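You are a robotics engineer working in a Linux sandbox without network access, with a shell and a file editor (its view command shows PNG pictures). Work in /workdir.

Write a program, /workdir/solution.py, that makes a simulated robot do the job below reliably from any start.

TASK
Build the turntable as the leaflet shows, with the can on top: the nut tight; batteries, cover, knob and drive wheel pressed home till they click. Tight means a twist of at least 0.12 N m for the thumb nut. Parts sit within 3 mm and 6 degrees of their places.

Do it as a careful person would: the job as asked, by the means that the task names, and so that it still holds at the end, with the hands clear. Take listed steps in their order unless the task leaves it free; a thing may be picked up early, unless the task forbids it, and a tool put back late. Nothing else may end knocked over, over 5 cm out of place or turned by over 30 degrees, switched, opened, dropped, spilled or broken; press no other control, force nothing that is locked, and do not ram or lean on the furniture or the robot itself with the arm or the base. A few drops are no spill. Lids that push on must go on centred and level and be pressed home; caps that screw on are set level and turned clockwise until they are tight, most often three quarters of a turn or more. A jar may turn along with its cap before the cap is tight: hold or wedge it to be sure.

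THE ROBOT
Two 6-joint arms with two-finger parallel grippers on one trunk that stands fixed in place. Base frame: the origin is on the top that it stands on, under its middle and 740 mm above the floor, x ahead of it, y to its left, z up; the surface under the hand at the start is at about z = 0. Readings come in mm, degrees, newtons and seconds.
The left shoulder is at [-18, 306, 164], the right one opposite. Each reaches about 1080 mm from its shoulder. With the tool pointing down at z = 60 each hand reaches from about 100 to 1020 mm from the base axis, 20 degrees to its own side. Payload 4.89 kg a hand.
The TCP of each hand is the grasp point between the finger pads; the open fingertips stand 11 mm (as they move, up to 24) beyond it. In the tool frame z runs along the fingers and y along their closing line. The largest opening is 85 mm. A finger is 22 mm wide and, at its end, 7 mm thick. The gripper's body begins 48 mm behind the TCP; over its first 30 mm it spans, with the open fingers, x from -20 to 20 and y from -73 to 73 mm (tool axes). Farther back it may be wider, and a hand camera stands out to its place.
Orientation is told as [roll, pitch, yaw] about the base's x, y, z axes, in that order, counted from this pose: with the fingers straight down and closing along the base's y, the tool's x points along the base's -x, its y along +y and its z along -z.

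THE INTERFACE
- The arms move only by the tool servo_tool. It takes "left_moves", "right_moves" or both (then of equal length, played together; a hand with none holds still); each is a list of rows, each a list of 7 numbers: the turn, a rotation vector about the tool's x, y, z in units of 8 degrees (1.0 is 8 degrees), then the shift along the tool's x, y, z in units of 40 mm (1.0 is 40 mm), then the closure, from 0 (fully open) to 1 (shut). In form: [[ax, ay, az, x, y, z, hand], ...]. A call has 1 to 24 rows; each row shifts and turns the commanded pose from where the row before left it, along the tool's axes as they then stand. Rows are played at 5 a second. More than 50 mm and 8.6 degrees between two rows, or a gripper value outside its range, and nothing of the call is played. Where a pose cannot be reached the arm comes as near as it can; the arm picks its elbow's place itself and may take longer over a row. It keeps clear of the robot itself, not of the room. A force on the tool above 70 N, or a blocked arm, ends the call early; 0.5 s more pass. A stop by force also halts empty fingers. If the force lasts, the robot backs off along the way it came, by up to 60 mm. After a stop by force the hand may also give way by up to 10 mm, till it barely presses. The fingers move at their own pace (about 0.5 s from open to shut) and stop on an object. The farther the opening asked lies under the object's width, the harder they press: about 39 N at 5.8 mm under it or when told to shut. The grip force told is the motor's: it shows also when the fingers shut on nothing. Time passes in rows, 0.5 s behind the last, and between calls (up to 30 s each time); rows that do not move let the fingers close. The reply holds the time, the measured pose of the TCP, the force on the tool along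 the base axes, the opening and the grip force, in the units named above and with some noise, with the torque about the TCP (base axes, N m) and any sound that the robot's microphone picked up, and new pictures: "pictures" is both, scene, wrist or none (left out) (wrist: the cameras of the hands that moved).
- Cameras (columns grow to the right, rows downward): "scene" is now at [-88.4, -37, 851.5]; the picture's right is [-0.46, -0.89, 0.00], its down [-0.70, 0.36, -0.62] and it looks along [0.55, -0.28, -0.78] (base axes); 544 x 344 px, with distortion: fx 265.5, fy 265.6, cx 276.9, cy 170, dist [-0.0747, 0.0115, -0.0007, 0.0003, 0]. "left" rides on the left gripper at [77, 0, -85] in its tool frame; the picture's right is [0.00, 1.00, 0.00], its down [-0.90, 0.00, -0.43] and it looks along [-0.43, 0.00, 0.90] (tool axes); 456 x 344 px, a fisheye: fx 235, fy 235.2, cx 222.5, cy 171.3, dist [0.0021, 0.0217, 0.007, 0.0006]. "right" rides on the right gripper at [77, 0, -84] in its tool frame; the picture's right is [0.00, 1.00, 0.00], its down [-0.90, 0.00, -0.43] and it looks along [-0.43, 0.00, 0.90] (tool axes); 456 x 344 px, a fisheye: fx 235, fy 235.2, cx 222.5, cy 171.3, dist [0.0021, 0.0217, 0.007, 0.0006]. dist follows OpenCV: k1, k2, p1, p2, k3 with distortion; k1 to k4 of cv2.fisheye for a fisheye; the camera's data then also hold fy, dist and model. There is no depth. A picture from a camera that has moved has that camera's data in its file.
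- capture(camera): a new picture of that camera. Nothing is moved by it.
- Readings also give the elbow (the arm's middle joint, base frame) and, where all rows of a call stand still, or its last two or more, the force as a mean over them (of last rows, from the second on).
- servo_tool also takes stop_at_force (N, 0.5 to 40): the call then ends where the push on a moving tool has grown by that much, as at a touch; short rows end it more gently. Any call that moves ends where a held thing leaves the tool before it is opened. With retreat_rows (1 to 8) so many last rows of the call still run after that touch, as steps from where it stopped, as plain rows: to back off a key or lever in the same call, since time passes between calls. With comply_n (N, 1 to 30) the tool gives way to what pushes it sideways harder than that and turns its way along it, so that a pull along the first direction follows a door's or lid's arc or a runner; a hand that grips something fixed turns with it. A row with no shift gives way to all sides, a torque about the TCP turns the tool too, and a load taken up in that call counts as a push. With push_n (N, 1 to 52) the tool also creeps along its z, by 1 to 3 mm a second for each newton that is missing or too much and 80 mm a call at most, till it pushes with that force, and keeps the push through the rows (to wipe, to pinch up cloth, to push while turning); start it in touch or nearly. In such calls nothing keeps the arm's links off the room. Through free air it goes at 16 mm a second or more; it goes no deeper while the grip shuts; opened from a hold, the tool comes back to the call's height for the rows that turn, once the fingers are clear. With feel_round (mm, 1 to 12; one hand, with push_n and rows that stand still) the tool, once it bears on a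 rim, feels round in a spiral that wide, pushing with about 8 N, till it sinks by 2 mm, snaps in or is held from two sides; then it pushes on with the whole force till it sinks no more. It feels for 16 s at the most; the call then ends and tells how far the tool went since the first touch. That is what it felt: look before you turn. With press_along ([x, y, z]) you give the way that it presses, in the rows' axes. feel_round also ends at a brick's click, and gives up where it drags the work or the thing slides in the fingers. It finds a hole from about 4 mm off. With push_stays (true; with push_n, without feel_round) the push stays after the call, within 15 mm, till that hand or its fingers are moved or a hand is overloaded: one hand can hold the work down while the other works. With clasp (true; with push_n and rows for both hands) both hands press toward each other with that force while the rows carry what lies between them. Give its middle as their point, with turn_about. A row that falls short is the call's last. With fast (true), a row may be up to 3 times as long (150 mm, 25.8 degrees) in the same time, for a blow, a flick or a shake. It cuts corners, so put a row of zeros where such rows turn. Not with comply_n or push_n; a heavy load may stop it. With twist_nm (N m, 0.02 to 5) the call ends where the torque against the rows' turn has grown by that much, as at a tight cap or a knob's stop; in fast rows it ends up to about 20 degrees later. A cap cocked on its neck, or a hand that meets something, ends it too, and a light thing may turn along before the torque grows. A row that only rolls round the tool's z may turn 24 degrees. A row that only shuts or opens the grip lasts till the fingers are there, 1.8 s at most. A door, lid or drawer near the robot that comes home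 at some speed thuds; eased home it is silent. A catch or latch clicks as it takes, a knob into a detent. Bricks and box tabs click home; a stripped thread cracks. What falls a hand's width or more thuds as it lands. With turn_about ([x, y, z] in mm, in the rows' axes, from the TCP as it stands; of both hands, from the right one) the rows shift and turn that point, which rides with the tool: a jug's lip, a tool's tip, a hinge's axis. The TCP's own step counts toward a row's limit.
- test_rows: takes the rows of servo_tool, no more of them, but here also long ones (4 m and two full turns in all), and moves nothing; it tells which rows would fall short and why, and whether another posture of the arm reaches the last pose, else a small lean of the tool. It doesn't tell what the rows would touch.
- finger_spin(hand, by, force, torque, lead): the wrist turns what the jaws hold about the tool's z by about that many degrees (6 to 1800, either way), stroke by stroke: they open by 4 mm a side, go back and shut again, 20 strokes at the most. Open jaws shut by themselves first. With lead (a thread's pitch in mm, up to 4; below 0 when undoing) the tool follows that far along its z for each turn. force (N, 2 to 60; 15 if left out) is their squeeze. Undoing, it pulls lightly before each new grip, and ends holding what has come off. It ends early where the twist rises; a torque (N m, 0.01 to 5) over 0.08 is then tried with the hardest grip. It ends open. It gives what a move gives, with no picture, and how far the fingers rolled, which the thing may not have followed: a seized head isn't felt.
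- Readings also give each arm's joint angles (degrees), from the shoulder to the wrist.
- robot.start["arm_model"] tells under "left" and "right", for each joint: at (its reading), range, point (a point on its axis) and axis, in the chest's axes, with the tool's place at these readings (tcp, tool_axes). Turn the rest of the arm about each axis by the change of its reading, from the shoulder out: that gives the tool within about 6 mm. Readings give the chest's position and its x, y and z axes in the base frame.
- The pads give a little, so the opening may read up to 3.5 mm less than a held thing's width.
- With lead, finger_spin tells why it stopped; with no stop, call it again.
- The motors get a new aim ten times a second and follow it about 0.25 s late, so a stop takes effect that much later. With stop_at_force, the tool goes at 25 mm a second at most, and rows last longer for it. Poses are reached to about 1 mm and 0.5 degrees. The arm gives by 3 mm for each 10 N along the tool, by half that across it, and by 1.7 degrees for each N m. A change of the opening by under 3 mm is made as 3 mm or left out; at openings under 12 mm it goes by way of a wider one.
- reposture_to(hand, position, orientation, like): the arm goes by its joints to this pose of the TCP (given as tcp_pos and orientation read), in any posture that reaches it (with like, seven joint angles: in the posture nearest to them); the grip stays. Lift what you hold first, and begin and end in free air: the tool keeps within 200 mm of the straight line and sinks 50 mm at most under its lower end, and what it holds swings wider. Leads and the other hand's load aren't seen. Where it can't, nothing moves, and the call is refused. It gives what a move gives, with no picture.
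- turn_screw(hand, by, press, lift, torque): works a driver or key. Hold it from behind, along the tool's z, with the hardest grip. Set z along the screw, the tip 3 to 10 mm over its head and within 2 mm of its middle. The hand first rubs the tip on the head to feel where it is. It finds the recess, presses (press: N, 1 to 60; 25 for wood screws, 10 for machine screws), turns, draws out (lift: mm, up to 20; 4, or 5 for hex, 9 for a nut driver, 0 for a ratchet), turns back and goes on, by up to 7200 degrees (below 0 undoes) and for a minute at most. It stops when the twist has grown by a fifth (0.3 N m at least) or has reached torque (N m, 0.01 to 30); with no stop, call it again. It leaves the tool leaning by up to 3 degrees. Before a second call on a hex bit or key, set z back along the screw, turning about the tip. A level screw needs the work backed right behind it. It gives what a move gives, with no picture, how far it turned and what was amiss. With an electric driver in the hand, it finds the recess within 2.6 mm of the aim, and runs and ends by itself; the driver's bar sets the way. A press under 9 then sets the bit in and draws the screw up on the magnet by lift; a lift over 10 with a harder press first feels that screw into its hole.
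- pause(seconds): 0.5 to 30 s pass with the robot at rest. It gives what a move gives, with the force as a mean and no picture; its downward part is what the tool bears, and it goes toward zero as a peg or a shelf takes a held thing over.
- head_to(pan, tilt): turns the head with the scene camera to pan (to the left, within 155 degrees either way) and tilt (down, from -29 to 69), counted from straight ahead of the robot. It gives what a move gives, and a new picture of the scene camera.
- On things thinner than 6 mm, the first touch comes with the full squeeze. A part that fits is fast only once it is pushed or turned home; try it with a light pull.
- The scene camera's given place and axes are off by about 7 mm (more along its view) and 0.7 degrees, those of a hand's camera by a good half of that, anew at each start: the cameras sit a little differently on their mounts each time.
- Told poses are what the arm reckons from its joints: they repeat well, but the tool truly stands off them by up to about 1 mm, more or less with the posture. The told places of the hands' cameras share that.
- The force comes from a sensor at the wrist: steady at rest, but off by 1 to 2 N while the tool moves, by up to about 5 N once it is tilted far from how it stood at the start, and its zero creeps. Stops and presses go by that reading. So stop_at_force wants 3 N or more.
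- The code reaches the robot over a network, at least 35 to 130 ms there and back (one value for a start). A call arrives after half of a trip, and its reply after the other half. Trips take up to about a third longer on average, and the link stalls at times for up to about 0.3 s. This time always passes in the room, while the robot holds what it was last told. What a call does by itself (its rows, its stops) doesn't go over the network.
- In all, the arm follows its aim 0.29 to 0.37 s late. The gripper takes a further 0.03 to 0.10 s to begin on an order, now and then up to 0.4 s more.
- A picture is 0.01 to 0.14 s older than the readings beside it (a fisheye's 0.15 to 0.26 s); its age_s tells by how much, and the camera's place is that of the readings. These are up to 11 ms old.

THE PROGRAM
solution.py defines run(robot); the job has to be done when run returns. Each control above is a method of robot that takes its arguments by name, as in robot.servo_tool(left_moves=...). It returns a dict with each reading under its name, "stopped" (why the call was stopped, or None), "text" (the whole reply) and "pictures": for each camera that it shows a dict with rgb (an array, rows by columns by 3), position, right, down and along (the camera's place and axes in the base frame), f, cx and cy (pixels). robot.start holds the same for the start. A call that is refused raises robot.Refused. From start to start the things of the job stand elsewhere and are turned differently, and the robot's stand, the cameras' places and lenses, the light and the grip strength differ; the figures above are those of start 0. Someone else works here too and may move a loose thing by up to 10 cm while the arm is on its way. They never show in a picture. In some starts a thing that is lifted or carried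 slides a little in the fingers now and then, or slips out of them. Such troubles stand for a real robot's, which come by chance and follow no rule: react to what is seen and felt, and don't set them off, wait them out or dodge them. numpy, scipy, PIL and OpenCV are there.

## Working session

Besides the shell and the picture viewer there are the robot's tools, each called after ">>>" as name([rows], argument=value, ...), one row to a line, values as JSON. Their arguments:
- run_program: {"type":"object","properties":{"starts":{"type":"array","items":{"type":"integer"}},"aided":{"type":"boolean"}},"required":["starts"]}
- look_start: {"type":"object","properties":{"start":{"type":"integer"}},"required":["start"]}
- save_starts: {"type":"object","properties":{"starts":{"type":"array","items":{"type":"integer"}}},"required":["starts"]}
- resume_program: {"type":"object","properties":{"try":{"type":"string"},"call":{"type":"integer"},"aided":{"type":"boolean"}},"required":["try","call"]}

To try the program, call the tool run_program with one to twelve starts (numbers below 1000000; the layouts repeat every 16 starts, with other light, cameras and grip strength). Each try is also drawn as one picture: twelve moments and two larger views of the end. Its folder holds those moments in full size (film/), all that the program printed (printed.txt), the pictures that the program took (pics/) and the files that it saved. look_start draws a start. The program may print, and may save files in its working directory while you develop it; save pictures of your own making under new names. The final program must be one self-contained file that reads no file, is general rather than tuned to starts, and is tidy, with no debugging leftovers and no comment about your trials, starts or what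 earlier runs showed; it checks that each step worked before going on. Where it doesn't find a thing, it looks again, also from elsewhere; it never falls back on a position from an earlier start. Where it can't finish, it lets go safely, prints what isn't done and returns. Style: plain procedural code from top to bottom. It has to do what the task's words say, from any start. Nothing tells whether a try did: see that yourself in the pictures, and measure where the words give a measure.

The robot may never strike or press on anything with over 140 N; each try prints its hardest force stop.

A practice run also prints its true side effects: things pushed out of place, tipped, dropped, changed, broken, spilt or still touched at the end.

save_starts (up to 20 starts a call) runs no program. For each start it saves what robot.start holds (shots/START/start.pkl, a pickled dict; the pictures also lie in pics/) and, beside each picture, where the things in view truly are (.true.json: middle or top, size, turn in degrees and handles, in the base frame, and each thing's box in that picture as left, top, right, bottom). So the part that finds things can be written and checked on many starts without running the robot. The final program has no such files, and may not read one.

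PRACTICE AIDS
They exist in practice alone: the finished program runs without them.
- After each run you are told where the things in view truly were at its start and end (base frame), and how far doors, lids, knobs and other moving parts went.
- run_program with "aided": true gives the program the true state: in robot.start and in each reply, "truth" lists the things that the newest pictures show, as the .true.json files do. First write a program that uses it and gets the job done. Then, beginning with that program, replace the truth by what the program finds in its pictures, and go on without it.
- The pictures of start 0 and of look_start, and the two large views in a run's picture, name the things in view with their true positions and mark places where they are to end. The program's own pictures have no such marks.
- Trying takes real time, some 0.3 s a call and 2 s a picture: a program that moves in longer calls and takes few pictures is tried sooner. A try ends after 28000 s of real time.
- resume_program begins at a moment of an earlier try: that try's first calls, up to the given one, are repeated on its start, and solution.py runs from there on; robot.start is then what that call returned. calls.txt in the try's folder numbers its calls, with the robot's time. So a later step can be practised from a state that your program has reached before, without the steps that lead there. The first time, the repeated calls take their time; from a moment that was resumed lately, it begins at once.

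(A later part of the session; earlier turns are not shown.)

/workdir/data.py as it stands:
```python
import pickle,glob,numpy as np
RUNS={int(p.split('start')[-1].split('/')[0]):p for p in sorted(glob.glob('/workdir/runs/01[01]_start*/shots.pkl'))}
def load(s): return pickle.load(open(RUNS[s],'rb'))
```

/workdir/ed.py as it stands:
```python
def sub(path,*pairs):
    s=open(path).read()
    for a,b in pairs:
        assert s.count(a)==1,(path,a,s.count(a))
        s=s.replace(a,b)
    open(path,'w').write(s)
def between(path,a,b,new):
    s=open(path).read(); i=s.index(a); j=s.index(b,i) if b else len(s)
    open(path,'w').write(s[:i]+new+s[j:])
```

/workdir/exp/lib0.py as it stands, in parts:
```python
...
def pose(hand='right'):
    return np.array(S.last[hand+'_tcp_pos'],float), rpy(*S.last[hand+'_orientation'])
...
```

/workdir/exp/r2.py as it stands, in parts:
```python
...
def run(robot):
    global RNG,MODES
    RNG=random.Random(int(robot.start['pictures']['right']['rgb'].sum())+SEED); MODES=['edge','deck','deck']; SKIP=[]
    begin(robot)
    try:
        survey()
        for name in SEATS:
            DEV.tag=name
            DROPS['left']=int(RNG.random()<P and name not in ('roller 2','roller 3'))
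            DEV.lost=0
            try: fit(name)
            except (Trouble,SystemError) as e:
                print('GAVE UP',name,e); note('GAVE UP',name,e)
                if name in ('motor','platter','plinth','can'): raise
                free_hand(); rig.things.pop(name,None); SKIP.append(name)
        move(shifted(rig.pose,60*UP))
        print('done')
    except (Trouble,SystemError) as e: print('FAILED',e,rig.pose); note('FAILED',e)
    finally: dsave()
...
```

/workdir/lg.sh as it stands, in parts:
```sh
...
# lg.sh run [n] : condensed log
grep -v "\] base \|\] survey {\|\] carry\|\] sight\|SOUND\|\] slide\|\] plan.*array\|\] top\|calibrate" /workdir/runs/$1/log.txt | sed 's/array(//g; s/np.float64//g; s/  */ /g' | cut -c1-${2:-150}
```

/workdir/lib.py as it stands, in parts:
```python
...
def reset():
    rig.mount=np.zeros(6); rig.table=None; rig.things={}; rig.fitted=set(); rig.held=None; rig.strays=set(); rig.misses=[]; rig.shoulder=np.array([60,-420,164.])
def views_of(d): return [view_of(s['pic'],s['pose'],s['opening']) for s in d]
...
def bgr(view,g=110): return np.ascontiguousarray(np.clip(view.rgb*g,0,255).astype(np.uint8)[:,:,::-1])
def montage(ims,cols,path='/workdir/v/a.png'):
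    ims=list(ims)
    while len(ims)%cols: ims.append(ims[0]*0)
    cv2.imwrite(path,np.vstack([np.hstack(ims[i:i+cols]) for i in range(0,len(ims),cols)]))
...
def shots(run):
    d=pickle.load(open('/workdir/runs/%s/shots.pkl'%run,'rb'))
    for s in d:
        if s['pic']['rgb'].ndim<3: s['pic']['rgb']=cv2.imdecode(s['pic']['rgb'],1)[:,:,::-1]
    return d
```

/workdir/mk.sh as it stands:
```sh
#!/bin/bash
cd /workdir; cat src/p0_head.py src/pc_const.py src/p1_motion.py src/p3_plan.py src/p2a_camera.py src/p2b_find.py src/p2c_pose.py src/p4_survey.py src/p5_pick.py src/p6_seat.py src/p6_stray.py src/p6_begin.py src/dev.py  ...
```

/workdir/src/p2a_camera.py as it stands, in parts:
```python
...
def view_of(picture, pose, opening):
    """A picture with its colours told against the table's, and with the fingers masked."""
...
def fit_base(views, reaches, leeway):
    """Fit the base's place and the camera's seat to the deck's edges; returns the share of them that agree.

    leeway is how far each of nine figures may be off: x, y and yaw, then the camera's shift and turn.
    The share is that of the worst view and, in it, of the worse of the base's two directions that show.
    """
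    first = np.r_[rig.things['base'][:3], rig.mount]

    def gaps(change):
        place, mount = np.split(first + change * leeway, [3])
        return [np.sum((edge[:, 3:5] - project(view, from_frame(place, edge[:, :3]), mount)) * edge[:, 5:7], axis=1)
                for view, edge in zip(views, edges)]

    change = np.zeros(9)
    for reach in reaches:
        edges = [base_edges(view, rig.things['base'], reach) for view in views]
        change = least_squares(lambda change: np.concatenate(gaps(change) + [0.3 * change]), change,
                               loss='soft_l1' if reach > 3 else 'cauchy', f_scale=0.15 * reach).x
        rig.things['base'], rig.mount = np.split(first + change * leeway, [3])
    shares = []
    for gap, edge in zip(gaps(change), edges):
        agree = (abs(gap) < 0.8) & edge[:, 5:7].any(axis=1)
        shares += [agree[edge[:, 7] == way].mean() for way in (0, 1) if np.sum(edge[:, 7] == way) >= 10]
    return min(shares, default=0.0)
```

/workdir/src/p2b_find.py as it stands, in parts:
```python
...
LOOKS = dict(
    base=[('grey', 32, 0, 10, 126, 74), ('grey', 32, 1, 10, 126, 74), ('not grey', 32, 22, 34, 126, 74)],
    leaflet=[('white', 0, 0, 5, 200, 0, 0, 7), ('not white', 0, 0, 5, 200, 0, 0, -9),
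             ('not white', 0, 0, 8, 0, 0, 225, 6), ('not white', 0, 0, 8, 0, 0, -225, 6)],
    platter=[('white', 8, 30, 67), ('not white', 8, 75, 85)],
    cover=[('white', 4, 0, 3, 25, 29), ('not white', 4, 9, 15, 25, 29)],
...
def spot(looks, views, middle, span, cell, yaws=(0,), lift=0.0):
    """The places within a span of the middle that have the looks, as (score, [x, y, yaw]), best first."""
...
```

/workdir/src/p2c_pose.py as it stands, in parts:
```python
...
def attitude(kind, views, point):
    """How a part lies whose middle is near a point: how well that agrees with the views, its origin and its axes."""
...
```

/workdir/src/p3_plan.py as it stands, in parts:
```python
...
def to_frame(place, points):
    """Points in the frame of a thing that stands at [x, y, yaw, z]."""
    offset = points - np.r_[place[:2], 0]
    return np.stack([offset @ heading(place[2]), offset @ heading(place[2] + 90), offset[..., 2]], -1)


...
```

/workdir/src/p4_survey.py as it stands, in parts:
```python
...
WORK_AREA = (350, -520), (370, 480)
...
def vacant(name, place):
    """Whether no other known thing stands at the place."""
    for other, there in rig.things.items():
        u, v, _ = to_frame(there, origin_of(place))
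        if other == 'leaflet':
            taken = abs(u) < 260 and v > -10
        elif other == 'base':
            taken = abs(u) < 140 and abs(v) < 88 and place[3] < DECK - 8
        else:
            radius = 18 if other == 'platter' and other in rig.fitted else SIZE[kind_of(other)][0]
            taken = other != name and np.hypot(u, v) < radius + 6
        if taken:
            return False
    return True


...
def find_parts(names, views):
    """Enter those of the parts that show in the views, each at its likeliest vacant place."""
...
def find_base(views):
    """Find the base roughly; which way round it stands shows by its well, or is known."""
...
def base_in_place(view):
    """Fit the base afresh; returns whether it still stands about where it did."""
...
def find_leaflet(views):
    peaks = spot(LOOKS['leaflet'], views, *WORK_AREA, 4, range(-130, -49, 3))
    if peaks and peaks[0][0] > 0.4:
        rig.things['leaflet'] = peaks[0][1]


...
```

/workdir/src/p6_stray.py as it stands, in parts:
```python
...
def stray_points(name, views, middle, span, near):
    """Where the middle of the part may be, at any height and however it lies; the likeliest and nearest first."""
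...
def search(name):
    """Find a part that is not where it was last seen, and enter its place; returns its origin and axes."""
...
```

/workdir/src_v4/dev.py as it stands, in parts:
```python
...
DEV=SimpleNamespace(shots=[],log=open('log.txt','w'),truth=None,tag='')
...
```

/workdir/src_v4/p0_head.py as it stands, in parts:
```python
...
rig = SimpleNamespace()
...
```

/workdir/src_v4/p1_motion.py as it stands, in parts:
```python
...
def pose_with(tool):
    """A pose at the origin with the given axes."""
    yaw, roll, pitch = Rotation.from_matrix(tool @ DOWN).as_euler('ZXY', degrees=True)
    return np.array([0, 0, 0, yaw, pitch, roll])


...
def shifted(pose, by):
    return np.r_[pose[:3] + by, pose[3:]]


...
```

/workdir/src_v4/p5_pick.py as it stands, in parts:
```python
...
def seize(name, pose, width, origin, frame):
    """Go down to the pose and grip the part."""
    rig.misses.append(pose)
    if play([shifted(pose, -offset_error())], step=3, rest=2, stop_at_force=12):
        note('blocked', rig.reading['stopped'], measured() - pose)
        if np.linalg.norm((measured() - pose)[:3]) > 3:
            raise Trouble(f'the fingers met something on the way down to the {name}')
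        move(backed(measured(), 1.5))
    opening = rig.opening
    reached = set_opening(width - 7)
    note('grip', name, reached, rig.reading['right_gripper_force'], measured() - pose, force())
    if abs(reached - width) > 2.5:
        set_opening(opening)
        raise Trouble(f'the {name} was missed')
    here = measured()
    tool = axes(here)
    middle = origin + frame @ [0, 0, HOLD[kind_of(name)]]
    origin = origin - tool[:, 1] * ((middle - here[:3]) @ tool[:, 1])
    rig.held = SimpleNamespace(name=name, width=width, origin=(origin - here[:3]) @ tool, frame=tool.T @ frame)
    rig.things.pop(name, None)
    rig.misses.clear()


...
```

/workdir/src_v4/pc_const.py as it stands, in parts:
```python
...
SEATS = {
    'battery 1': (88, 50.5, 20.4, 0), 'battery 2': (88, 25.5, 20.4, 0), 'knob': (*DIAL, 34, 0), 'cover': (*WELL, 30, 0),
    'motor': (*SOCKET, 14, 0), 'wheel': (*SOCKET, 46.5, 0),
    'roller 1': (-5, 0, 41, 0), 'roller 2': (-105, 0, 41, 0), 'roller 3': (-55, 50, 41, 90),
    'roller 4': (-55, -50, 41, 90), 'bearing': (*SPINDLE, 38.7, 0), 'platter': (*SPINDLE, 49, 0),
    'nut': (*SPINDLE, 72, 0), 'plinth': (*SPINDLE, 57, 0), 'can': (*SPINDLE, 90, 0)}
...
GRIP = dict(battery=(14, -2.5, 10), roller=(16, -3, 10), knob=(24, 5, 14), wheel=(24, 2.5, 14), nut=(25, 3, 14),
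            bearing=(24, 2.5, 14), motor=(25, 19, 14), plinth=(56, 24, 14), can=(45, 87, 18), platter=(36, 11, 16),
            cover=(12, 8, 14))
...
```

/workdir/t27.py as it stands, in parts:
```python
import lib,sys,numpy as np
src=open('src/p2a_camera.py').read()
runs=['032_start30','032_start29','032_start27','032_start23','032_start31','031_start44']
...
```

View /workdir/v/a.png

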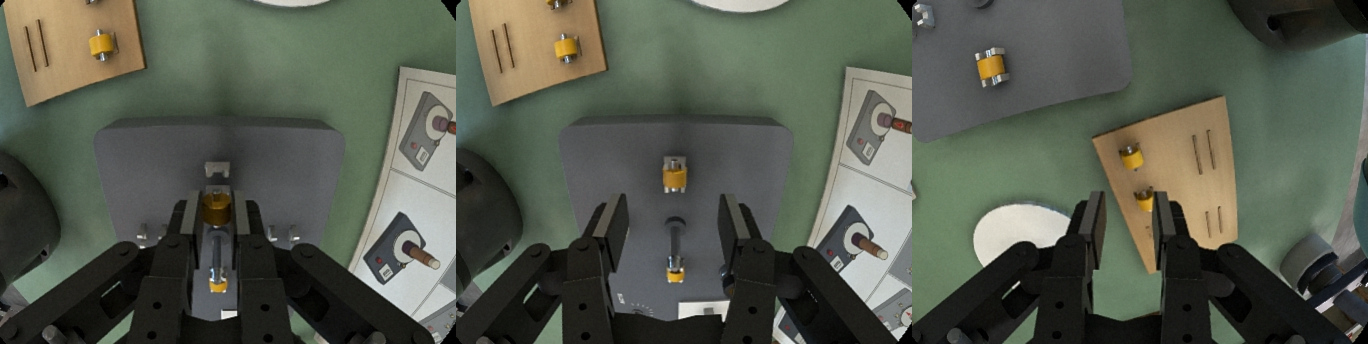

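```bash
cd /workdir && cat > t35.py <<'E'
from lib import *
import lib
_e=lib.base_edges; last=[None]
def be(*a): last[0]=_e(*a); return last[0]
lib.base_edges=be; lib.note=lambda *a:None
for r in sorted(glob.glob('runs/03[23]_*/shots.pkl')):
    run=r.split('/')[1]; d=shots(run); reset(); view_of(d[0]['pic'],d[0]['pose'],d[0]['opening']); out=[]
    for i,s in enumerate(d):
        if s['held'] and s['pose'][2]<250:
            rig.mount=s['mount']; rig.things=dict(s['things']); rig.fitted=set(s['fitted']); rig.held=SimpleNamespace(**s['held'])
            lib.measured=lambda: s['pose']
            ok=base_in_place(views_of([s])[0]); e=last[0]
            out.append('%s:%d/%d%s'%(s['held']['name'][:2]+s['held']['name'][-1],(e[:,7]==1).sum(),(e[:,7]==0).sum(),'' if ok else '!'))
    print(run,' '.join(out))
E
python t35.py
```

```text
032_start23 ba1:70/24 ba2:74/24 knb:36/23 cor:55/10 mor:36/26 whl:35/23 ro1:43/0 ro2:25/0 ro3:6/24 ro4:0/12 beg:43/31 plr:41/20 nut:41/25 nut:35/25 plh:34/26 can:23/24
032_start24 ba1:38/18 ba2:37/13 knb:32/26 cor:57/10 mor:27/34 whl:27/33 ro1:54/0 ro2:25/0 ro3:6/24 ro4:0/21 beg:47/37 plr:41/21 nut:41/26 plh:41/28 can:44/28
032_start25 ba1:36/21 ba2:36/9 ba2:76/24 knb:33/27 cor:56/10 mor:17/28 whl:15/30 ro1:37/0 ro2:17/0 ro3:5/24 ro4:0/25 beg:42/36 plr:41/20 nut:40/23 plh:40/26 can:44/28
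032_start26 ba1:73/31 ba2:75/29 knb:90/30 cor:61/15 mor:47/24 whl:45/21 ro1:56/0 ro2:27/0 ro3:23/27 ro4:0/23 beg:49/24 plr:11/24 nut:17/24 plh:18/24 can:46/35
032_start27 ba1:67/30 ba2:78/26 knb:53/24 cor:57/15 mor:38/25 whl:36/25 ro1:42/0 ro2:27/0 ro3:8/24 ro4:21/27 beg:33/27 plr:29/14 nut:33/20 plh:30/27 can:18/24
032_start29 ba1:23/17 ba1:47/24 ba2:31/8 ba2:35/24 knb:22/25 cor:27/10 mor:30/27 whl:27/24 ro1:44/0 ro2:19/0 ro3:6/24 ro4:0/26 beg:33/29 plr:37/16 nut:37/20 plh:36/22 can:39/22
032_start30 ba1:53/24 ba2:43/24 knb:14/27 knb:14/25 knb:14/26 cor:33/10 mor:8/15 mor:7/13 mor:8/13 whl:15/13 ro1:55/0 ro2:26/0 ro3:5/22 ro4:0/24 beg:33/35 plr:35/19 nut:35/23 plh:35/24 can:37/25
032_start31 ba1:70/31 ba2:75/28 knb:51/27 cor:51/16 mor:40/26 whl:37/27 ro1:22/0 ro2:23/0 ro3:6/24 ro4:0/26 beg:41/37 plr:41/20 nut:41/23 plh:41/24 can:26/23
033_start32 ba1:62/24 ba2:62/24 cor:43/10 mor:32/21 whl:31/20 ro1:17/0 ro2:12/0 ro2:8/0! ro3:7/24 ro4:21/32 beg:40/34 plr:41/22 nut:43/30
033_start35 ba2:80/25 knb:90/29 cor:60/13 cor:59/15 cor:60/15 cor:60/14 cor:61/14 cor:60/15 cor:60/15 cor:59/14 cor:59/15 mor:56/34 ro1:58/0 ro2:27/0 ro3:39/58 beg:55/19 plr:26/9 plr:29/10 nut:49/19 plh:55/18 can:41/28
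033_start42 ba1:75/29 ba2:82/26 knb:91/31 cor:62/13 mor:49/23 whl:45/21 ro1:48/13 ro2:28/0 ro3:27/24 ro4:26/31 beg:49/22 plr:12/24 plh:18/24 can:44/29
033_start46 ba1:59/24 ba2:73/28 knb:14/27 cor:35/16 mor:24/33 whl:22/33 ro2:27/0 ro3:5/21 ro4:0/15 beg:42/37 plr:41/22 nut:41/25
```

```bash
cd /workdir && python - <<'E'
from ed import *
sub('src/p2a_camera.py',("        shares += [agree[edge[:, 7] == way].mean() for way in (0, 1) if np.sum(edge[:, 7] == way) >= 10]",
"        enough = np.clip(len(edge), 5, 10)\n        shares += [agree[edge[:, 7] == way].mean() for way in (0, 1) if np.sum(edge[:, 7] == way) >= enough]"))
import glob,re,collections,numpy as np
D=collections.defaultdict(list)
for f in glob.glob('runs/0[23]*/log.txt'):
    for l in open(f):
        m=re.search(r'\] grip ([a-z]+)( \d)? ([\d.]+) ([\d.]+) \[',l)
        if m: D[m[1]].append((float(m[3]),float(m[4]),f[5:8]))
for k,v in D.items():
    a=np.array([x[0] for x in v]); print(k,len(v),np.percentile(a,[0,5,50,95,100]))
print(sorted(D['can']))
E
python - <<'E'
import cv2,glob,numpy as np,os
F=sorted(glob.glob('/workdir/runs/034_start56/pics/*_right.png'),key=lambda f:int(os.path.basename(f).split('_')[0]))
print([os.path.basename(f)[:3] for f in F[-26:]])
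ims=[cv2.imread(F[i]) for i in (-23,-16,-15,-6,-5,-2)]
cv2.imwrite('/workdir/v/a.png',np.vstack([np.hstack(ims[:3]),np.hstack(ims[3:])]))
E
```

```text
battery 71 [13.9 13.9 14.  14.1 14.1]
knob 40 [16.8   23.165 23.8   24.1   24.1  ]
cover 44 [11.9 11.9 12.  12.1 12.1]
motor 35 [24.3  24.4  24.6  24.83 24.9 ]
wheel 32 [16.7  23.5  23.65 24.   24.1 ]
roller 115 [15.6 15.8 16.  16.1 22.9]
bearing 40 [17.2   23.1   23.7   27.615 27.9  ]
platter 31 [35.1 35.2 35.6 36.1 36.1]
nut 36 [24.   24.3  24.8  25.05 25.2 ]
plinth 26 [54.8  55.25 55.8  56.1  56.2 ]
can 27 [42.9 43.2 43.3 44.9 44.9]
[(42.9, 19.2, '033'), (43.2, 16.2, '032'), (43.2, 16.8, '028'), (43.2, 17.0, '031'), (43.2, 17.0, '032'), (43.2, 17.2, '029'), (43.2, 18.8, '029'), (43.2, 18.9, '033'), (43.2, 20.2, '032'), (43.2, 21.8, '028'), (43.2, 23.0, '028'), (43.2, 23.3, '031'), (43.2, 23.4, '032'), (43.3, 21.9, '032'), (43.5, 24.9, '032'), (43.6, 19.5, '033'), (43.6, 21.0, '032'), (43.6, 23.4, '029'), (43.6, 23.8, '029'), (43.7, 19.0, '032'), (44.4, 20.0, '033'), (44.4, 22.3, '029'), (44.8, 38.1, '022'), (44.9, 17.5, '021'), (44.9, 20.8, '029'), (44.9, 29.3, '021'), (44.9, 29.8, '021')]
['601', '609', '621', '626', '630', '632', '634', '636', '638', '640', '643', '645', '647', '649', '662', '664', '666', '668', '670', '672', '675', '677', '679', '681', '695', '708']
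```

View /workdir/v/a.png

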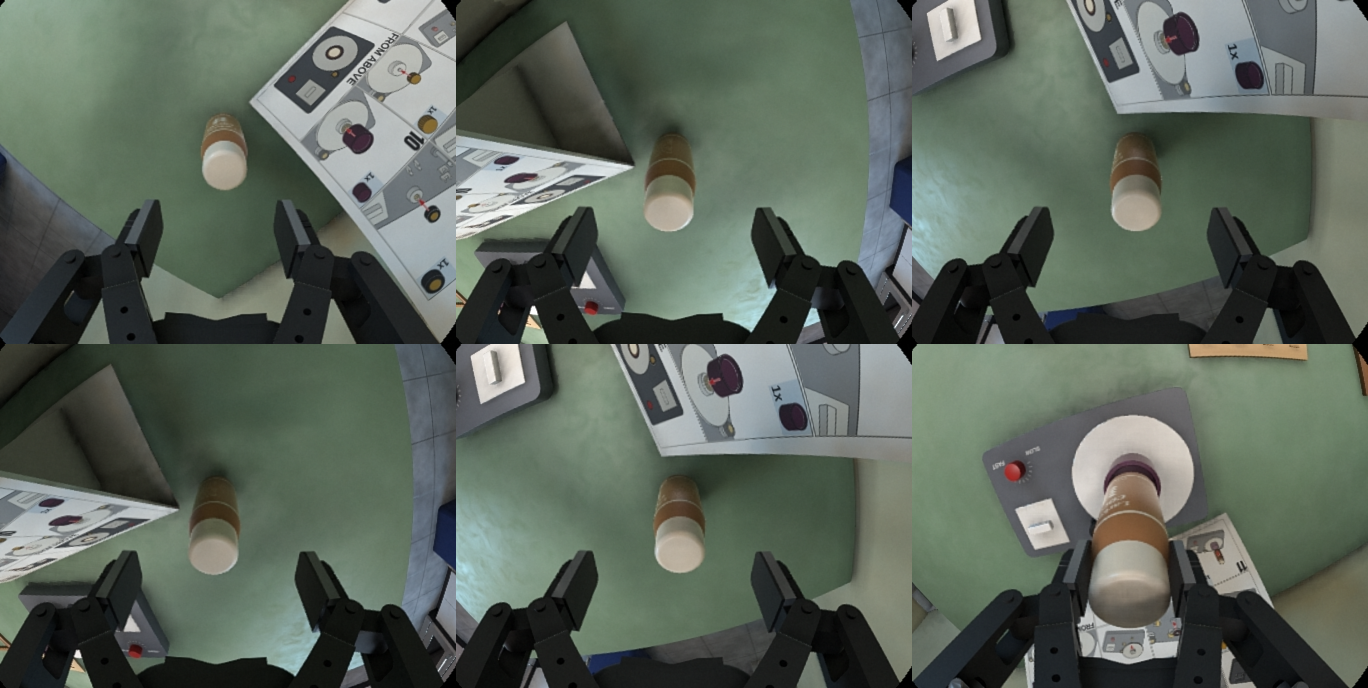

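```bash
cd /workdir && cat >> lib.py <<'E'
def pic_view(run,n,opening=85):
    import json
    j=json.load(open(f'/workdir/runs/{run}/pics/{n:03d}_right.json')); j['rgb']=cv2.imread(f'/workdir/runs/{run}/pics/{n:03d}_right.png')[:,:,::-1]
    C=np.array([j['right'],j['down'],j['along']]).T; M=np.array([[0,1,0],[-0.9034,0,-0.4287],[-0.4287,0,0.9034]]).T
    T=C@M.T; pose=shifted(pose_with(T),np.array(j['position'])-T@[77,0,-84])
    return view_of(j,pose,opening)
E
cat > t36.py <<'E'
from lib import *
reset(); r='034_start56'; print(sorted(glob.glob(f'runs/{r}/pics/0[0-4]*_right.png'))[:13])
N=[int(f.split('/')[-1][:3]) for f in sorted(glob.glob(f'runs/{r}/pics/0[0-4]*_right.png'))][1:12]
V=[pic_view(r,n) for n in N]; find_base(V[:5]); print(fit_base(V[5:], (12, 8, 5, 3, 2, 2), np.array([8, 8, 3, 4, 4, 6, 0.5, 0.5, 0.5])),rig.mount)
for N in ((643,645,647,649),(675,677,679,681)):
    V=[pic_view(r,n) for n in N]; p=np.mean([v.pose[:3] for v in V],0); p[2]=80
    for m in stray_points('can',V,p,40,p)[:2]:
        q,o,f=attitude('can',V,m); print(m,q,o,f[:,2])
E
python t36.py; sed -n 590,612p runs/034_start56/calls.txt
```

```text
['runs/034_start56/pics/000_right.png', 'runs/034_start56/pics/005_right.png', 'runs/034_start56/pics/007_right.png', 'runs/034_start56/pics/010_right.png', 'runs/034_start56/pics/012_right.png', 'runs/034_start56/pics/015_right.png', 'runs/034_start56/pics/018_right.png', 'runs/034_start56/pics/020_right.png', 'runs/034_start56/pics/024_right.png', 'runs/034_start56/pics/027_right.png', 'runs/034_start56/pics/029_right.png', 'runs/034_start56/pics/031_right.png', 'runs/034_start56/pics/038_right.png']
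0.9032258064516129 [ 2.92  2.4  -1.32 -0.21  0.29 -0.02]
[ 526.51 -783.61   80.  ] 0.6070986075451089 [ 523.06 -785.35   -1.7 ] [0.   0.01 1.  ]
[ 478.51 -755.61   22.5 ] 0.5235263006481713 [ 523.12 -784.43   -1.82] [-0. -0.  1.]
[ 525.75 -784.38   80.  ] 0.6079027698298168 [ 522.15 -783.92   -1.77] [ 0.01 -0.    1.  ]
[ 477.75 -756.38   22.5 ] 0.52560790453089 [ 522.41 -784.45   -1.95] [0. 0. 1.]
590 977.2 s servo_tool
591 977.3 s capture
592 980.8 s servo_tool
593 980.9 s capture
594 984.5 s servo_tool
595 984.5 s capture
596 988.2 s test_rows
597 988.3 s test_rows
598 992.2 s servo_tool
599 993.7 s servo_tool
600 994.9 s servo_tool
601 999.0 s servo_tool
602 1000.3 s servo_tool
603 1001.6 s servo_tool
604 1003.5 s servo_tool
605 1004.8 s servo_tool
606 1008.3 s servo_tool
607 1008.4 s capture
608 1011.8 s servo_tool
609 1011.9 s capture
610 1014.2 s servo_tool
611 1014.4 s capture
612 1016.9 s servo_tool
```

```bash
cd /workdir && cat > t36.py <<'E'
from lib import *
reset(); r='034_start56'
N=[int(f.split('/')[-1][:3]) for f in sorted(glob.glob(f'runs/{r}/pics/0[0-4]*_right.png'))][1:12]
V=[pic_view(r,n) for n in N]; find_base(V[:5]); print(fit_base(V[5:], (12, 8, 5, 3, 2, 2), np.array([8, 8, 3, 4, 4, 6, 0.5, 0.5, 0.5])),rig.mount)
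find_leaflet(V[:5]); print(spot(LOOKS['can'],V[:5],*WORK_AREA,2)[:4]); find_parts(SEATS,V[:5]); print(rig.things)
v=pic_view(r,621,63); print(v.pose); print(spot(LOOKS['can'],[v],np.array([524,-785]),24,1.5))
print(to_frame(rig.things['leaflet'],np.array([524,-785,0])))
montage([bgr(v),bgr(V[1])],2)
E
python t36.py
```

```text
0.9032258064516129 [ 2.92  2.4  -1.32 -0.21  0.29 -0.02]
[(np.float32(0.57029504), array([ 516., -784.,    0.])), (np.float32(0.21137379), array([ 510., -320.,    0.])), (np.float32(0.124727), array([ 214., -188.,    0.])), (np.float32(0.122884154), array([ 476., -194.,    0.]))]
{'base': array([ 363.83, -473.9 ,  -99.63]), 'leaflet': array([ 506., -524.,  -88.]), 'platter': array([ 466., -184.,    0.,    0.]), 'cover': array([ 398., -840.,  -75.,    0.]), 'can': array([ 516., -784.,    0.,    0.]), 'plinth': array([ 418., -684.,    0.,    0.]), 'battery 1': array([ 214. , -140. , -105. ,   15.3]), 'battery 2': array([ 190. , -224. , -105. ,   15.3]), 'knob': array([ 336., -758.,    0.,    0.]), 'wheel': array([ 216., -764.,    0.,    0.]), 'nut': array([ 300., -680.,    0.,    0.]), 'motor': array([ 180., -626.,    0.,    0.]), 'roller 1': array([ 270., -178., -105.,   16.]), 'roller 2': array([ 282., -134., -105.,   16.]), 'roller 3': array([ 248., -264., -120.,   16.]), 'roller 4': array([ 258., -220., -105.,   16.]), 'bearing': array([ 130., -666.,    0.,    0.])}
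[ 370.34 -419.17  145.64  -24.17   -0.1     0.09]
[]
[261.47   8.88   0.  ]
```

View /workdir/v/a.png

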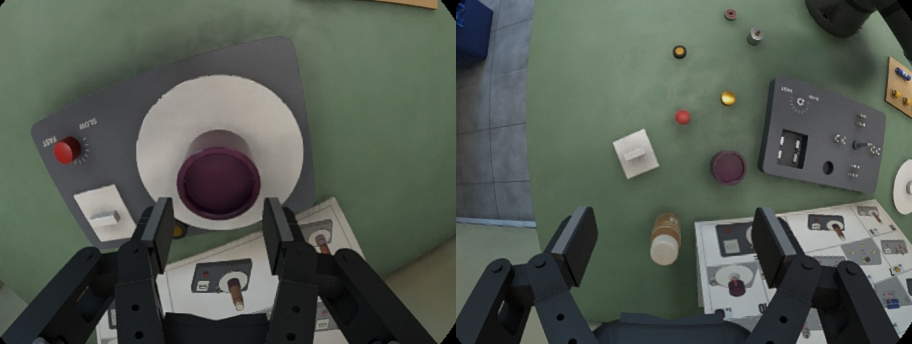

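```bash
cd /workdir && cat > solution.py <<'E'
def run(robot):
    print({k:v for k,v in robot.start.items() if k.startswith('right') or k=='stopped'})
E
```

```text
(no output)
```

>>> resume_program(try="034_start56", call=602)

```text
start 56: the program ran to its end; ended at 1000 s after 0 calls; force stops 0; side effects: display can is still touched; picture: runs/035_start56/film.png
truly, at the start (base frame, mm): turntable base middle [364.0, -474.0, 40.0], turned -99.0 degrees; motor middle [179.0, -626.0, 21.0], turned -179.0 degrees; roller middle [281.0, -135.0, 16.0], turned -105.0 degrees; roller middle [269.0, -178.0, 16.0], turned -105.0 degrees; roller middle [257.0, -220.0, 16.0], turned -105.0 degrees; roller middle [246.0, -262.0, 16.0], turned -105.0 degrees; ball bearing middle [129.0, -668.0, 5.0], turned 167.0 degrees; platter middle [466.0, -184.0, 11.0], turned 160.0 degrees; plinth middle [419.0, -683.0, 20.0], turned 162.0 degrees; display can middle [524.0, -785.0, 64.0], turned -123.0 degrees; battery middle [213.0, -139.0, 15.0], turned -105.0 degrees; battery middle [190.0, -224.0, 15.0], turned -105.0 degrees; battery cover middle [399.0, -840.0, 8.0], turned -68.0 degrees; speed knob middle [336.0, -759.0, 9.0], turned -170.0 degrees; drive wheel middle [215.0, -764.0, 6.0], turned -155.0 degrees; thumb nut middle [301.0, -680.0, 6.0], turned 158.0 degrees
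truly, at the end (base frame, mm): turntable base middle [363.0, -473.0, 40.0], turned -99.0 degrees; roller middle [380.0, -369.0, 41.0], turned 81.0 degrees; roller middle [364.0, -468.0, 41.0], turned 81.0 degrees; roller middle [323.0, -411.0, 41.0], turned 170.0 degrees; roller middle [421.0, -427.0, 41.0], turned 171.0 degrees; platter middle [372.0, -418.0, 60.0], turned 123.0 degrees; plinth middle [371.0, -418.0, 77.0], turned -162.0 degrees; display can middle [524.0, -784.0, 64.0], turned -123.0 degrees; battery middle [399.0, -568.0, 21.0], turned -99.0 degrees; battery middle [374.0, -564.0, 21.0], turned -98.0 degrees; battery cover middle [387.0, -566.0, 38.0], turned -99.0 degrees; drive wheel middle [418.0, -486.0, 52.0], turned -93.0 degrees; turntable leaflet middle [601.0, -520.0, 133.0], turned -86.0 degrees; trivet leaflet middle [549.0, 340.0, 133.0], turned -87.0 degrees; trivet base middle [260.0, 341.0, 9.0], turned -87.0 degrees; trivet frame middle [317.0, 88.0, 6.0], turned -87.0 degrees
{'stopped': None, 'right_tcp_pos': [523.3, -784.7, 110.2], 'right_orientation': [0.2, -0.2, -22.9], 'right_ft_force': [-0.4, 0.1, 0.5], 'right_mean force': [-0.14, 0.1, 0.71], 'right_torque': [0.01, -0.04, 0.01], 'right_opening': 42.4, 'right_gripper_force': 20.3, 'right_joint angles': [-51.4, 19.8, 0.0, 102.9, 122.7, 89.8, -28.6], 'right_elbow': [154.9, -528.0, 564.1], "right joints allow a turn about the tool's z of": [200.0, -140.0]}
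```

```bash
cd /workdir && python - <<'E'
from ed import *
sub('src/pc_const.py',('can=(45, 87, 18)','can=(44, 87, 19)'))
sub('src/p5_pick.py',('if abs(reached - width) > 2.5:','if not -3.5 < reached - width < 2.5:'))
sub('src/p4_survey.py',('taken = abs(u) < 260 and v > -10','taken = abs(u) < min(230 + v / 2, 260) and v > -10'))
sub('exp/r2.py',("for name in SEATS:","for name in list(SEATS):\n            if SKIP and SKIP[0].startswith('battery') and name in ('battery 2','cover'): continue"),
("rig.things.pop(name,None); SKIP.append(name)","rig.things.pop(name,None); SKIP.append(name); name=='nut' or SEATS.pop(name)"),
("MODES=['edge','deck','deck']","MODES=['edge','deck','any','any']"))
open('src/dev.py','a').write('''_set_right=set_right
def set_right(*a):
    try: return _set_right(*a)
    except Trouble as e:
        DEV.lost=getattr(DEV,'lost',0)+0.5*('no way' in str(e))
        if DEV.lost>=2: raise SystemError(str(e))
        raise
''')
E
./mk.sh exp/r2.py
```

```text
(no output)
```

>>> run_program(starts=[60,61,62,63])

```text
start 60: the program ran to its end; ended at 2274 s after 1289 calls; force stops 0; side effects: turntable plinth is still touched; picture: runs/036_start60/film.png
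truly, at the start (base frame, mm): turntable base middle [327.0, -493.0, 40.0], turned -98.0 degrees; motor middle [178.0, -679.0, 21.0], turned 152.0 degrees; roller middle [255.0, -138.0, 16.0], turned -99.0 degrees; roller middle [248.0, -181.0, 16.0], turned -99.0 degrees; roller middle [242.0, -225.0, 16.0], turned -99.0 degrees; roller middle [235.0, -268.0, 16.0], turned -99.0 degrees; ball bearing middle [110.0, -780.0, 5.0], turned -156.0 degrees; platter middle [416.0, -236.0, 11.0], turned -173.0 degrees; plinth middle [390.0, -741.0, 20.0], turned 154.0 degrees; display can middle [392.0, -850.0, 64.0], turned -104.0 degrees; battery middle [188.0, -149.0, 15.0], turned -99.0 degrees; battery middle [175.0, -236.0, 15.0], turned -99.0 degrees; battery cover middle [268.0, -877.0, 8.0], turned -91.0 degrees; speed knob middle [278.0, -680.0, 9.0], turned -161.0 degrees; drive wheel middle [114.0, -723.0, 6.0], turned 152.0 degrees; thumb nut middle [330.0, -676.0, 6.0], turned -178.0 degrees
truly, at the end (base frame, mm): turntable base middle [397.0, -512.0, 40.0], turned -92.0 degrees; roller middle [397.0, -507.0, 41.0], turned 87.0 degrees; roller middle [401.0, -407.0, 41.0], turned 88.0 degrees; roller middle [449.0, -458.0, 41.0], turned 178.0 degrees; roller middle [350.0, -455.0, 41.0], turned -2.0 degrees; platter middle [399.0, -457.0, 60.0], turned 74.0 degrees; plinth middle [306.0, -743.0, 28.0], turned -166.0 degrees; display can middle [392.0, -850.0, 64.0], turned -104.0 degrees; battery middle [444.0, -602.0, 21.0], turned -92.0 degrees; battery middle [419.0, -601.0, 21.0], turned -92.0 degrees; speed knob middle [345.0, -598.0, 43.0], turned -73.0 degrees; drive wheel middle [453.0, -519.0, 52.0], turned 164.0 degrees; thumb nut middle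 [399.0, -457.0, 78.0], turned -64.0 degrees; trivet leaflet middle [558.0, 303.0, 133.0], turned -89.0 degrees; turntable leaflet middle [620.0, -546.0, 133.0], turned -89.0 degrees; trivet base middle [269.0, 311.0, 9.0], turned -89.0 degrees
Trouble: the battery 2 slipped out.
Trouble: the knob was dropped on purpose.
Trouble: the motor was dropped on purpose.
Trouble: the wheel was dropped on purpose.
Trouble: the roller 1 was dropped on purpose.
Trouble: the roller 4 was dropped on purpose.
Trouble: the bearing was dropped on purpose.
Trouble: the platter was dropped on purpose.
Trouble: the platter slipped out.
Trouble: the nut was dropped on purpose.
Trouble: the fingers met something on the way down to the nut.
Trouble: the nut slipped out.
Trouble: the plinth slipped out.
Trouble: the plinth was dropped on purpose.
Trouble: the arm fell short of its aim.
Trouble: the arm fell short of its aim.
Trouble: the arm fell short of its aim.
Trouble: the arm fell short of its aim.
Trouble: the arm fell short of its aim.
Trouble: the arm fell short of its aim.
Trouble: the arm fell short of its aim.
Trouble: the arm fell short of its aim.
GAVE UP plinth the plinth could not be fitted
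FAILED the plinth could not be fitted [ 307.1 -743.1   55.4 -169.4  -34.9   -0.1]

start 61: the program ran to its end; ended at 2192 s after 1409 calls; force stops 1, the hardest at 71 N; side effects: none; picture: runs/036_start61/film.png
truly, at the start (base frame, mm): turntable base middle [356.0, -498.0, 40.0], turned -97.0 degrees; motor middle [164.0, -655.0, 21.0], turned 180.0 degrees; roller middle [267.0, -171.0, 16.0], turned -111.0 degrees; roller middle [251.0, -212.0, 16.0], turned -111.0 degrees; roller middle [236.0, -253.0, 16.0], turned -111.0 degrees; roller middle [220.0, -294.0, 16.0], turned -111.0 degrees; ball bearing middle [162.0, -747.0, 5.0], turned -141.0 degrees; platter middle [386.0, -251.0, 11.0], turned 180.0 degrees; plinth middle [424.0, -716.0, 20.0], turned -169.0 degrees; display can middle [440.0, -822.0, 64.0], turned -92.0 degrees; battery middle [199.0, -169.0, 15.0], turned -111.0 degrees; battery middle [168.0, -251.0, 15.0], turned -111.0 degrees; battery cover middle [318.0, -854.0, 8.0], turned -76.0 degrees; speed knob middle [285.0, -771.0, 9.0], turned 165.0 degrees; drive wheel middle [231.0, -693.0, 6.0], turned -164.0 degrees; thumb nut middle [295.0, -686.0, 6.0], turned 167.0 degrees
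truly, at the end (base frame, mm): turntable base middle [355.0, -497.0, 40.0], turned -96.0 degrees; roller middle [151.0, -417.0, 8.0], turned 133.0 degrees; roller middle [367.0, -394.0, 41.0], turned 83.0 degrees; roller middle [311.0, -437.0, 41.0], turned 173.0 degrees; roller middle [410.0, -449.0, 41.0], turned 173.0 degrees; platter middle [361.0, -443.0, 60.0], turned 47.0 degrees; plinth middle [361.0, -443.0, 77.0], turned -160.0 degrees; display can middle [361.0, -444.0, 154.0], turned 20.0 degrees; battery middle [395.0, -590.0, 21.0], turned -97.0 degrees; battery middle [370.0, -588.0, 21.0], turned -96.0 degrees; battery cover middle [383.0, -589.0, 38.0], turned -96.0 degrees; speed knob middle [297.0, -579.0, 43.0], turned 172.0 degrees; thumb nut middle [361.0, -443.0, 78.0], turned 28.0 degrees; trivet leaflet middle [596.0, 302.0, 133.0], turned -90.0 degrees; trivet base middle [307.0, 316.0, 9.0], turned -90.0 degrees; turntable leaflet middle [646.0, -458.0, 133.0], turned -87.0 degrees
Trouble: the battery 1 was dropped on purpose.
Trouble: the battery 2 was dropped on purpose.
Trouble: the knob was dropped on purpose.
Trouble: the cover was dropped on purpose.
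Trouble: the motor was dropped on purpose.
Trouble: the motor slipped out.
Trouble: the motor slipped out.
Trouble: the roller 1 was dropped on purpose.
Trouble: no way was found to take the roller 1 as it lies.
Trouble: no way was found to take the roller 1 as it lies.
Trouble: no way was found to take the roller 1 as it lies.
GAVE UP roller 1 no way was found to take the roller 1 as it lies
Trouble: the platter was dropped on purpose.
Trouble: the nut was dropped on purpose.
Trouble: the can was dropped on purpose.
done

start 62: the program ran to its end; ended at 1898 s after 1184 calls; force stops 0; side effects: none; picture: runs/036_start62/film.png
truly, at the start (base frame, mm): turntable base middle [437.0, -453.0, 40.0], turned -98.0 degrees; motor middle [159.0, -528.0, 21.0], turned 166.0 degrees; roller middle [187.0, -180.0, 16.0], turned -54.0 degrees; roller middle [213.0, -216.0, 16.0], turned -54.0 degrees; roller middle [239.0, -251.0, 16.0], turned -54.0 degrees; roller middle [265.0, -287.0, 16.0], turned -54.0 degrees; ball bearing middle [350.0, -643.0, 5.0], turned -171.0 degrees; platter middle [474.0, -164.0, 11.0], turned 159.0 degrees; plinth middle [414.0, -685.0, 20.0], turned 171.0 degrees; display can middle [534.0, -751.0, 64.0], turned -114.0 degrees; battery middle [149.0, -236.0, 15.0], turned -54.0 degrees; battery middle [200.0, -307.0, 15.0], turned -54.0 degrees; battery cover middle [449.0, -821.0, 8.0], turned -72.0 degrees; speed knob middle [256.0, -704.0, 9.0], turned 165.0 degrees; drive wheel middle [303.0, -700.0, 6.0], turned -175.0 degrees; thumb nut middle [273.0, -617.0, 6.0], turned -142.0 degrees
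truly, at the end (base frame, mm): turntable base middle [436.0, -453.0, 40.0], turned -97.0 degrees; roller middle [437.0, -448.0, 41.0], turned -96.0 degrees; roller middle [393.0, -392.0, 41.0], turned -7.0 degrees; roller middle [492.0, -404.0, 41.0], turned -7.0 degrees; roller middle [449.0, -349.0, 41.0], turned -97.0 degrees; ball bearing middle [443.0, -398.0, 44.0], turned -91.0 degrees; platter middle [443.0, -398.0, 60.0], turned 122.0 degrees; plinth middle [443.0, -397.0, 77.0], turned -76.0 degrees; display can middle [443.0, -397.0, 154.0], turned -91.0 degrees; battery middle [450.0, -543.0, 21.0], turned -97.0 degrees; battery middle [475.0, -546.0, 21.0], turned -97.0 degrees; battery cover middle [463.0, -545.0, 38.0], turned -97.0 degrees; speed knob middle [378.0, -534.0, 43.0], turned 143.0 degrees; drive wheel middle [491.0, -465.0, 52.0], turned -57.0 degrees; turntable leaflet middle [664.0, -476.0, 133.0], turned -89.0 degrees; trivet leaflet middle [604.0, 353.0, 133.0], turned -88.0 degrees
Trouble: the battery 1 was dropped on purpose.
Trouble: the battery 1 slipped out.
Trouble: the battery 2 was dropped on purpose.
Trouble: the wheel was dropped on purpose.
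Trouble: the roller 1 was dropped on purpose.
Trouble: the roller 1 does not go into its seat.
Trouble: the roller 4 was dropped on purpose.
Trouble: no way was found to take the roller 4 as it lies.
Trouble: the bearing was dropped on purpose.
Trouble: the nut was dropped on purpose.
Trouble: the plinth was dropped on purpose.
done

start 63: the program ran to its end; ended at 229 s after 174 calls; force stops 0; side effects: turntable cell is still touched; picture: runs/036_start63/film.png
truly, at the start (base frame, mm): turntable base middle [319.0, -536.0, 40.0], turned -110.0 degrees; motor middle [94.0, -705.0, 21.0], turned -167.0 degrees; roller middle [233.0, -175.0, 16.0], turned -92.0 degrees; roller middle [231.0, -219.0, 16.0], turned -92.0 degrees; roller middle [230.0, -263.0, 16.0], turned -92.0 degrees; roller middle [228.0, -307.0, 16.0], turned -92.0 degrees; ball bearing middle [35.0, -754.0, 5.0], turned 146.0 degrees; platter middle [433.0, -286.0, 11.0], turned -177.0 degrees; plinth middle [366.0, -751.0, 20.0], turned 169.0 degrees; display can middle [378.0, -874.0, 64.0], turned -87.0 degrees; battery middle [168.0, -194.0, 15.0], turned -92.0 degrees; battery middle [165.0, -282.0, 15.0], turned -92.0 degrees; battery cover middle [251.0, -897.0, 8.0], turned -119.0 degrees; speed knob middle [92.0, -649.0, 9.0], turned 174.0 degrees; drive wheel middle [41.0, -658.0, 6.0], turned -171.0 degrees; thumb nut middle [176.0, -729.0, 6.0], turned 141.0 degrees
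truly, at the end (base frame, mm): turntable base middle [250.0, -577.0, 40.0], turned -112.0 degrees; roller middle [233.0, -175.0, 16.0], turned -92.0 degrees; roller middle [232.0, -219.0, 16.0], turned -92.0 degrees; roller middle [230.0, -263.0, 16.0], turned -92.0 degrees; roller middle [228.0, -307.0, 16.0], turned -92.0 degrees; platter middle [433.0, -286.0, 11.0], turned -177.0 degrees; plinth middle [366.0, -751.0, 20.0], turned 169.0 degrees; display can middle [378.0, -874.0, 64.0], turned -87.0 degrees; battery middle [265.0, -677.0, 21.0], turned -112.0 degrees; battery middle [165.0, -282.0, 30.0], turned -92.0 degrees; battery cover middle [251.0, -897.0, 8.0], turned -119.0 degrees; drive wheel middle [41.0, -658.0, 6.0], turned -171.0 degrees; parts board middle [196.0, -239.0, 5.0], turned -92.0 degrees; long black tile middle [214.0, -26.0, 4.0], turned -92.0 degrees; trivet frame middle [345.0, 17.0, 6.0], turned -97.0 degrees; trivet base middle [330.0, 275.0, 9.0], turned -97.0 degrees
Trouble: the battery 1 was dropped on purpose.
Trouble: the arm was stopped (out of reach).
Trouble: the arm was stopped (out of reach).
Trouble: the arm was stopped (out of reach).
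Trouble: the arm was stopped (out of reach).
Trouble: the arm was stopped (out of reach).
Trouble: the arm was stopped (out of reach).
Trouble: the arm was stopped (out of reach).
Trouble: the arm was stopped (out of reach).
Trouble: the arm was stopped (out of reach).
Trouble: the arm was stopped (out of reach).
GAVE UP battery 2 the battery 2 could not be fitted
FAILED the arm was stopped (out of reach) [ 170.4 -280.2   51.3  -92.    -4.7  -15.2]
```

```bash
cd /workdir; sed 's/array(//g; s/np.float64//g; s/  */ /g' runs/036_start63/log.txt | cut -c1-220 | sed -n '1p;3,50p'; echo; sed 's/array(//g; s/np.float64//g; s/  */ /g' runs/036_start60/log.txt | cut -c1-200 | grep -A24 "FORCED DROP plinth"
```

```text
[11] calibrate 0.01 [ 317.4 -528.5 -111.8]
[22] survey {'base': [ 250.6, -576.5, -111.9]), 'leaflet': [ 462., -608., -100.]), 'can': [ 380., -868., 0., 0.]), 'plinth': [ 366., -752., 0., 0.]), 'platter': [ 434., -288., 0., 0.]), 'cover': [ 250., -896., -120., 0.]
[22] plan battery 1 ([ 170. , -194. , 36.7, -90. , 0. , 0. ]), [ 264.7, -677. , 41.8, -111.9, 0. , 0. ]))
[23] sight battery 1 [-1.8 -0.3 -2.1 0. ]
[24] sight battery 1 [ 0.1 -0.3 -0.6 0. ]
[24] grip battery 1 14.1 25.6 [-0.1 -0.4 0.1 0. 0.1 0. ] [-0.2 -0.8 0.7]
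[24] FORCED DROP battery 1 edge [ 355.9 -468.4 60.7] 0
[24] TROUBLE the battery 1 was dropped on purpose [ 355. -480.6 83.8 -105.1 0.3 0. ]
[25] base 1.0 [-0.6 -3. 0.2]
[30] survey again ['battery 1'] {'battery 1': [ 372. , -404. , -105. , 15.3])}
[34] examine battery 1 [ 372. -402. 7.] 0.69 [ 372.3 -401.4 6.8] [36. 93. -2.]
[34] plan battery 1 ([ 372.3, -401.4, 28.4, 68.9, 0. , 0. ]), [ 264.6, -677.3, 41.8, -111.8, 0. , 0. ]))
[34] grip battery 1 14.1 25.6 [-0.2 -0.2 0.1 0.1 -0.2 -0.2] [-0.3 0. 0.4]
[34] carry 26 [39.1 33.8 49.1 49.1 49.1 33.8 27.1 27.1 49.1 49.1 49.1 49.1 49.1] 75.10233823715282
[35] slide 0.5
[35] base 0.88 [ 2.8 3.9 -0.5]
[35] sunk [ 0.1 -0.3 8. ] [-1.1 1.2 6.3]
[35] top battery 1 5.8 0
[35] SOUND {'heard': 'snap'}
[35] pressed battery 1 -0.3 [ 0.6 1.5 11.8] True
[36] base 0.98 [-2.1 -0.9 -0.7]
[36] in seat battery 1 [0.82] [-0.1 -4. ] -1.0500000000000114
[36] plan battery 2 ([ 171.5, -280.1, 36.4, -90. , -5. , -15. ]), [ 242. , -665.9, 42.2, -112. , -5. , 0. ]))
[37] sight battery 2 [-0.9 -0. -3. 0. ]
[38] sight battery 2 [ 0.5 -0.3 0.9 0. ]
[38] grip battery 2 14.1 25.3 [-0.5 0.2 0.1 0.1 0.3 -0.3] [-1.6 -0.8 4.1]
[38] TROUBLE the arm was stopped (out of reach) [ 170.3 -280.2 51.3 -92. -4.7 -15.3]
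[38] TROUBLE the arm was stopped (out of reach) [ 170.3 -280.2 51.3 -92. -4.7 -15.3]
[38] TROUBLE the arm was stopped (out of reach) [ 170.4 -280.2 51.3 -92. -4.7 -15.2]
[38] TROUBLE the arm was stopped (out of reach) [ 170.4 -280.2 51.3 -92. -4.7 -15.2]
[38] TROUBLE the arm was stopped (out of reach) [ 170.4 -280.2 51.3 -92. -4.7 -15.2]
[38] TROUBLE the arm was stopped (out of reach) [ 170.4 -280.2 51.3 -92. -4.7 -15.2]
[38] TROUBLE the arm was stopped (out of reach) [ 170.4 -280.2 51.3 -92. -4.7 -15.2]
[38] TROUBLE the arm was stopped (out of reach) [ 170.4 -280.2 51.3 -92. -4.7 -15.2]
[38] TROUBLE the arm was stopped (out of reach) [ 170.4 -280.2 51.3 -92. -4.7 -15.3]
[38] TROUBLE the arm was stopped (out of reach) [ 170.4 -280.2 51.3 -92. -4.7 -15.2]
[38] GAVE UP battery 2 the battery 2 could not be fitted
[38] FAILED the arm was stopped (out of reach)

[268] FORCED DROP plinth any [ 413.4 -529.5 81.1] -57
[268] TROUBLE the plinth was dropped on purpose [ 412. -520.3 132.7 -28.9 -0.3 0. ]
[269] base 0.78 [ 1. -1.3 1.2]
[274] survey again ['plinth'] {'plinth': [ 186., -468., 0., 0.])}
[278] examine plinth [ 190. -466. 20.] 0.66 [ 195.4 -449.8 28.8] [-49. -87. -0.]
[278] set right plinth 90 0 98
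[278] set right plinth 90 90 700
[278] grip 16.0 [ 189.7 -469.6 35.7 -209.4 -35. -0.1] [ 306.8 -743.4 34.9 -169.4 -35. 0. ] [ -0. -20. 8.4] 40
[278] grip plinth 41.3 40.3 [ 0.7 -0.5 1.1 0.1 0.2 -0.2] [-1.8 -3.1 -1.5]
[278] carry 26 [46.2 46.2 46.2 46.2 46.2 46.2 55.4 68.2 68.2 68.2 68.2 68.2 46.2] 26.39732386601355
[278] TROUBLE the arm fell short of its aim [ 308.4 -744.8 55.2 -169.4 -35. -0.1]
[278] TROUBLE the arm fell short of its aim [ 308.1 -744.7 55.2 -169.3 -34.9 0.1]
[278] carry 2 [50. 47.8] 235.523996523934
[278] TROUBLE the arm fell short of its aim [ 308. -743.4 55.3 -169.3 -35.1 0.1]
[278] TROUBLE the arm fell short of its aim [ 307.6 -743.2 55.3 -169.4 -34.9 0. ]
[278] carry 2 [50.1 48.8] 236.06557223819226
[278] TROUBLE the arm fell short of its aim [ 307.6 -743.2 55.1 -169.3 -35.2 0.1]
[278] TROUBLE the arm fell short of its aim [ 307.8 -743.5 55.2 -169.4 -34.9 -0.1]
[278] carry 2 [50.2 49. ] 236.20724929463313
[278] TROUBLE the arm fell short of its aim [ 307.9 -743.5 55.2 -169.3 -35.2 0.1]
[278] TROUBLE the arm fell short of its aim [ 307.1 -743.1 55.4 -169.4 -34.9 -0.1]
[278] GAVE UP plinth the plinth could not be fitted
[278] FAILED the plinth could not be fitted
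```

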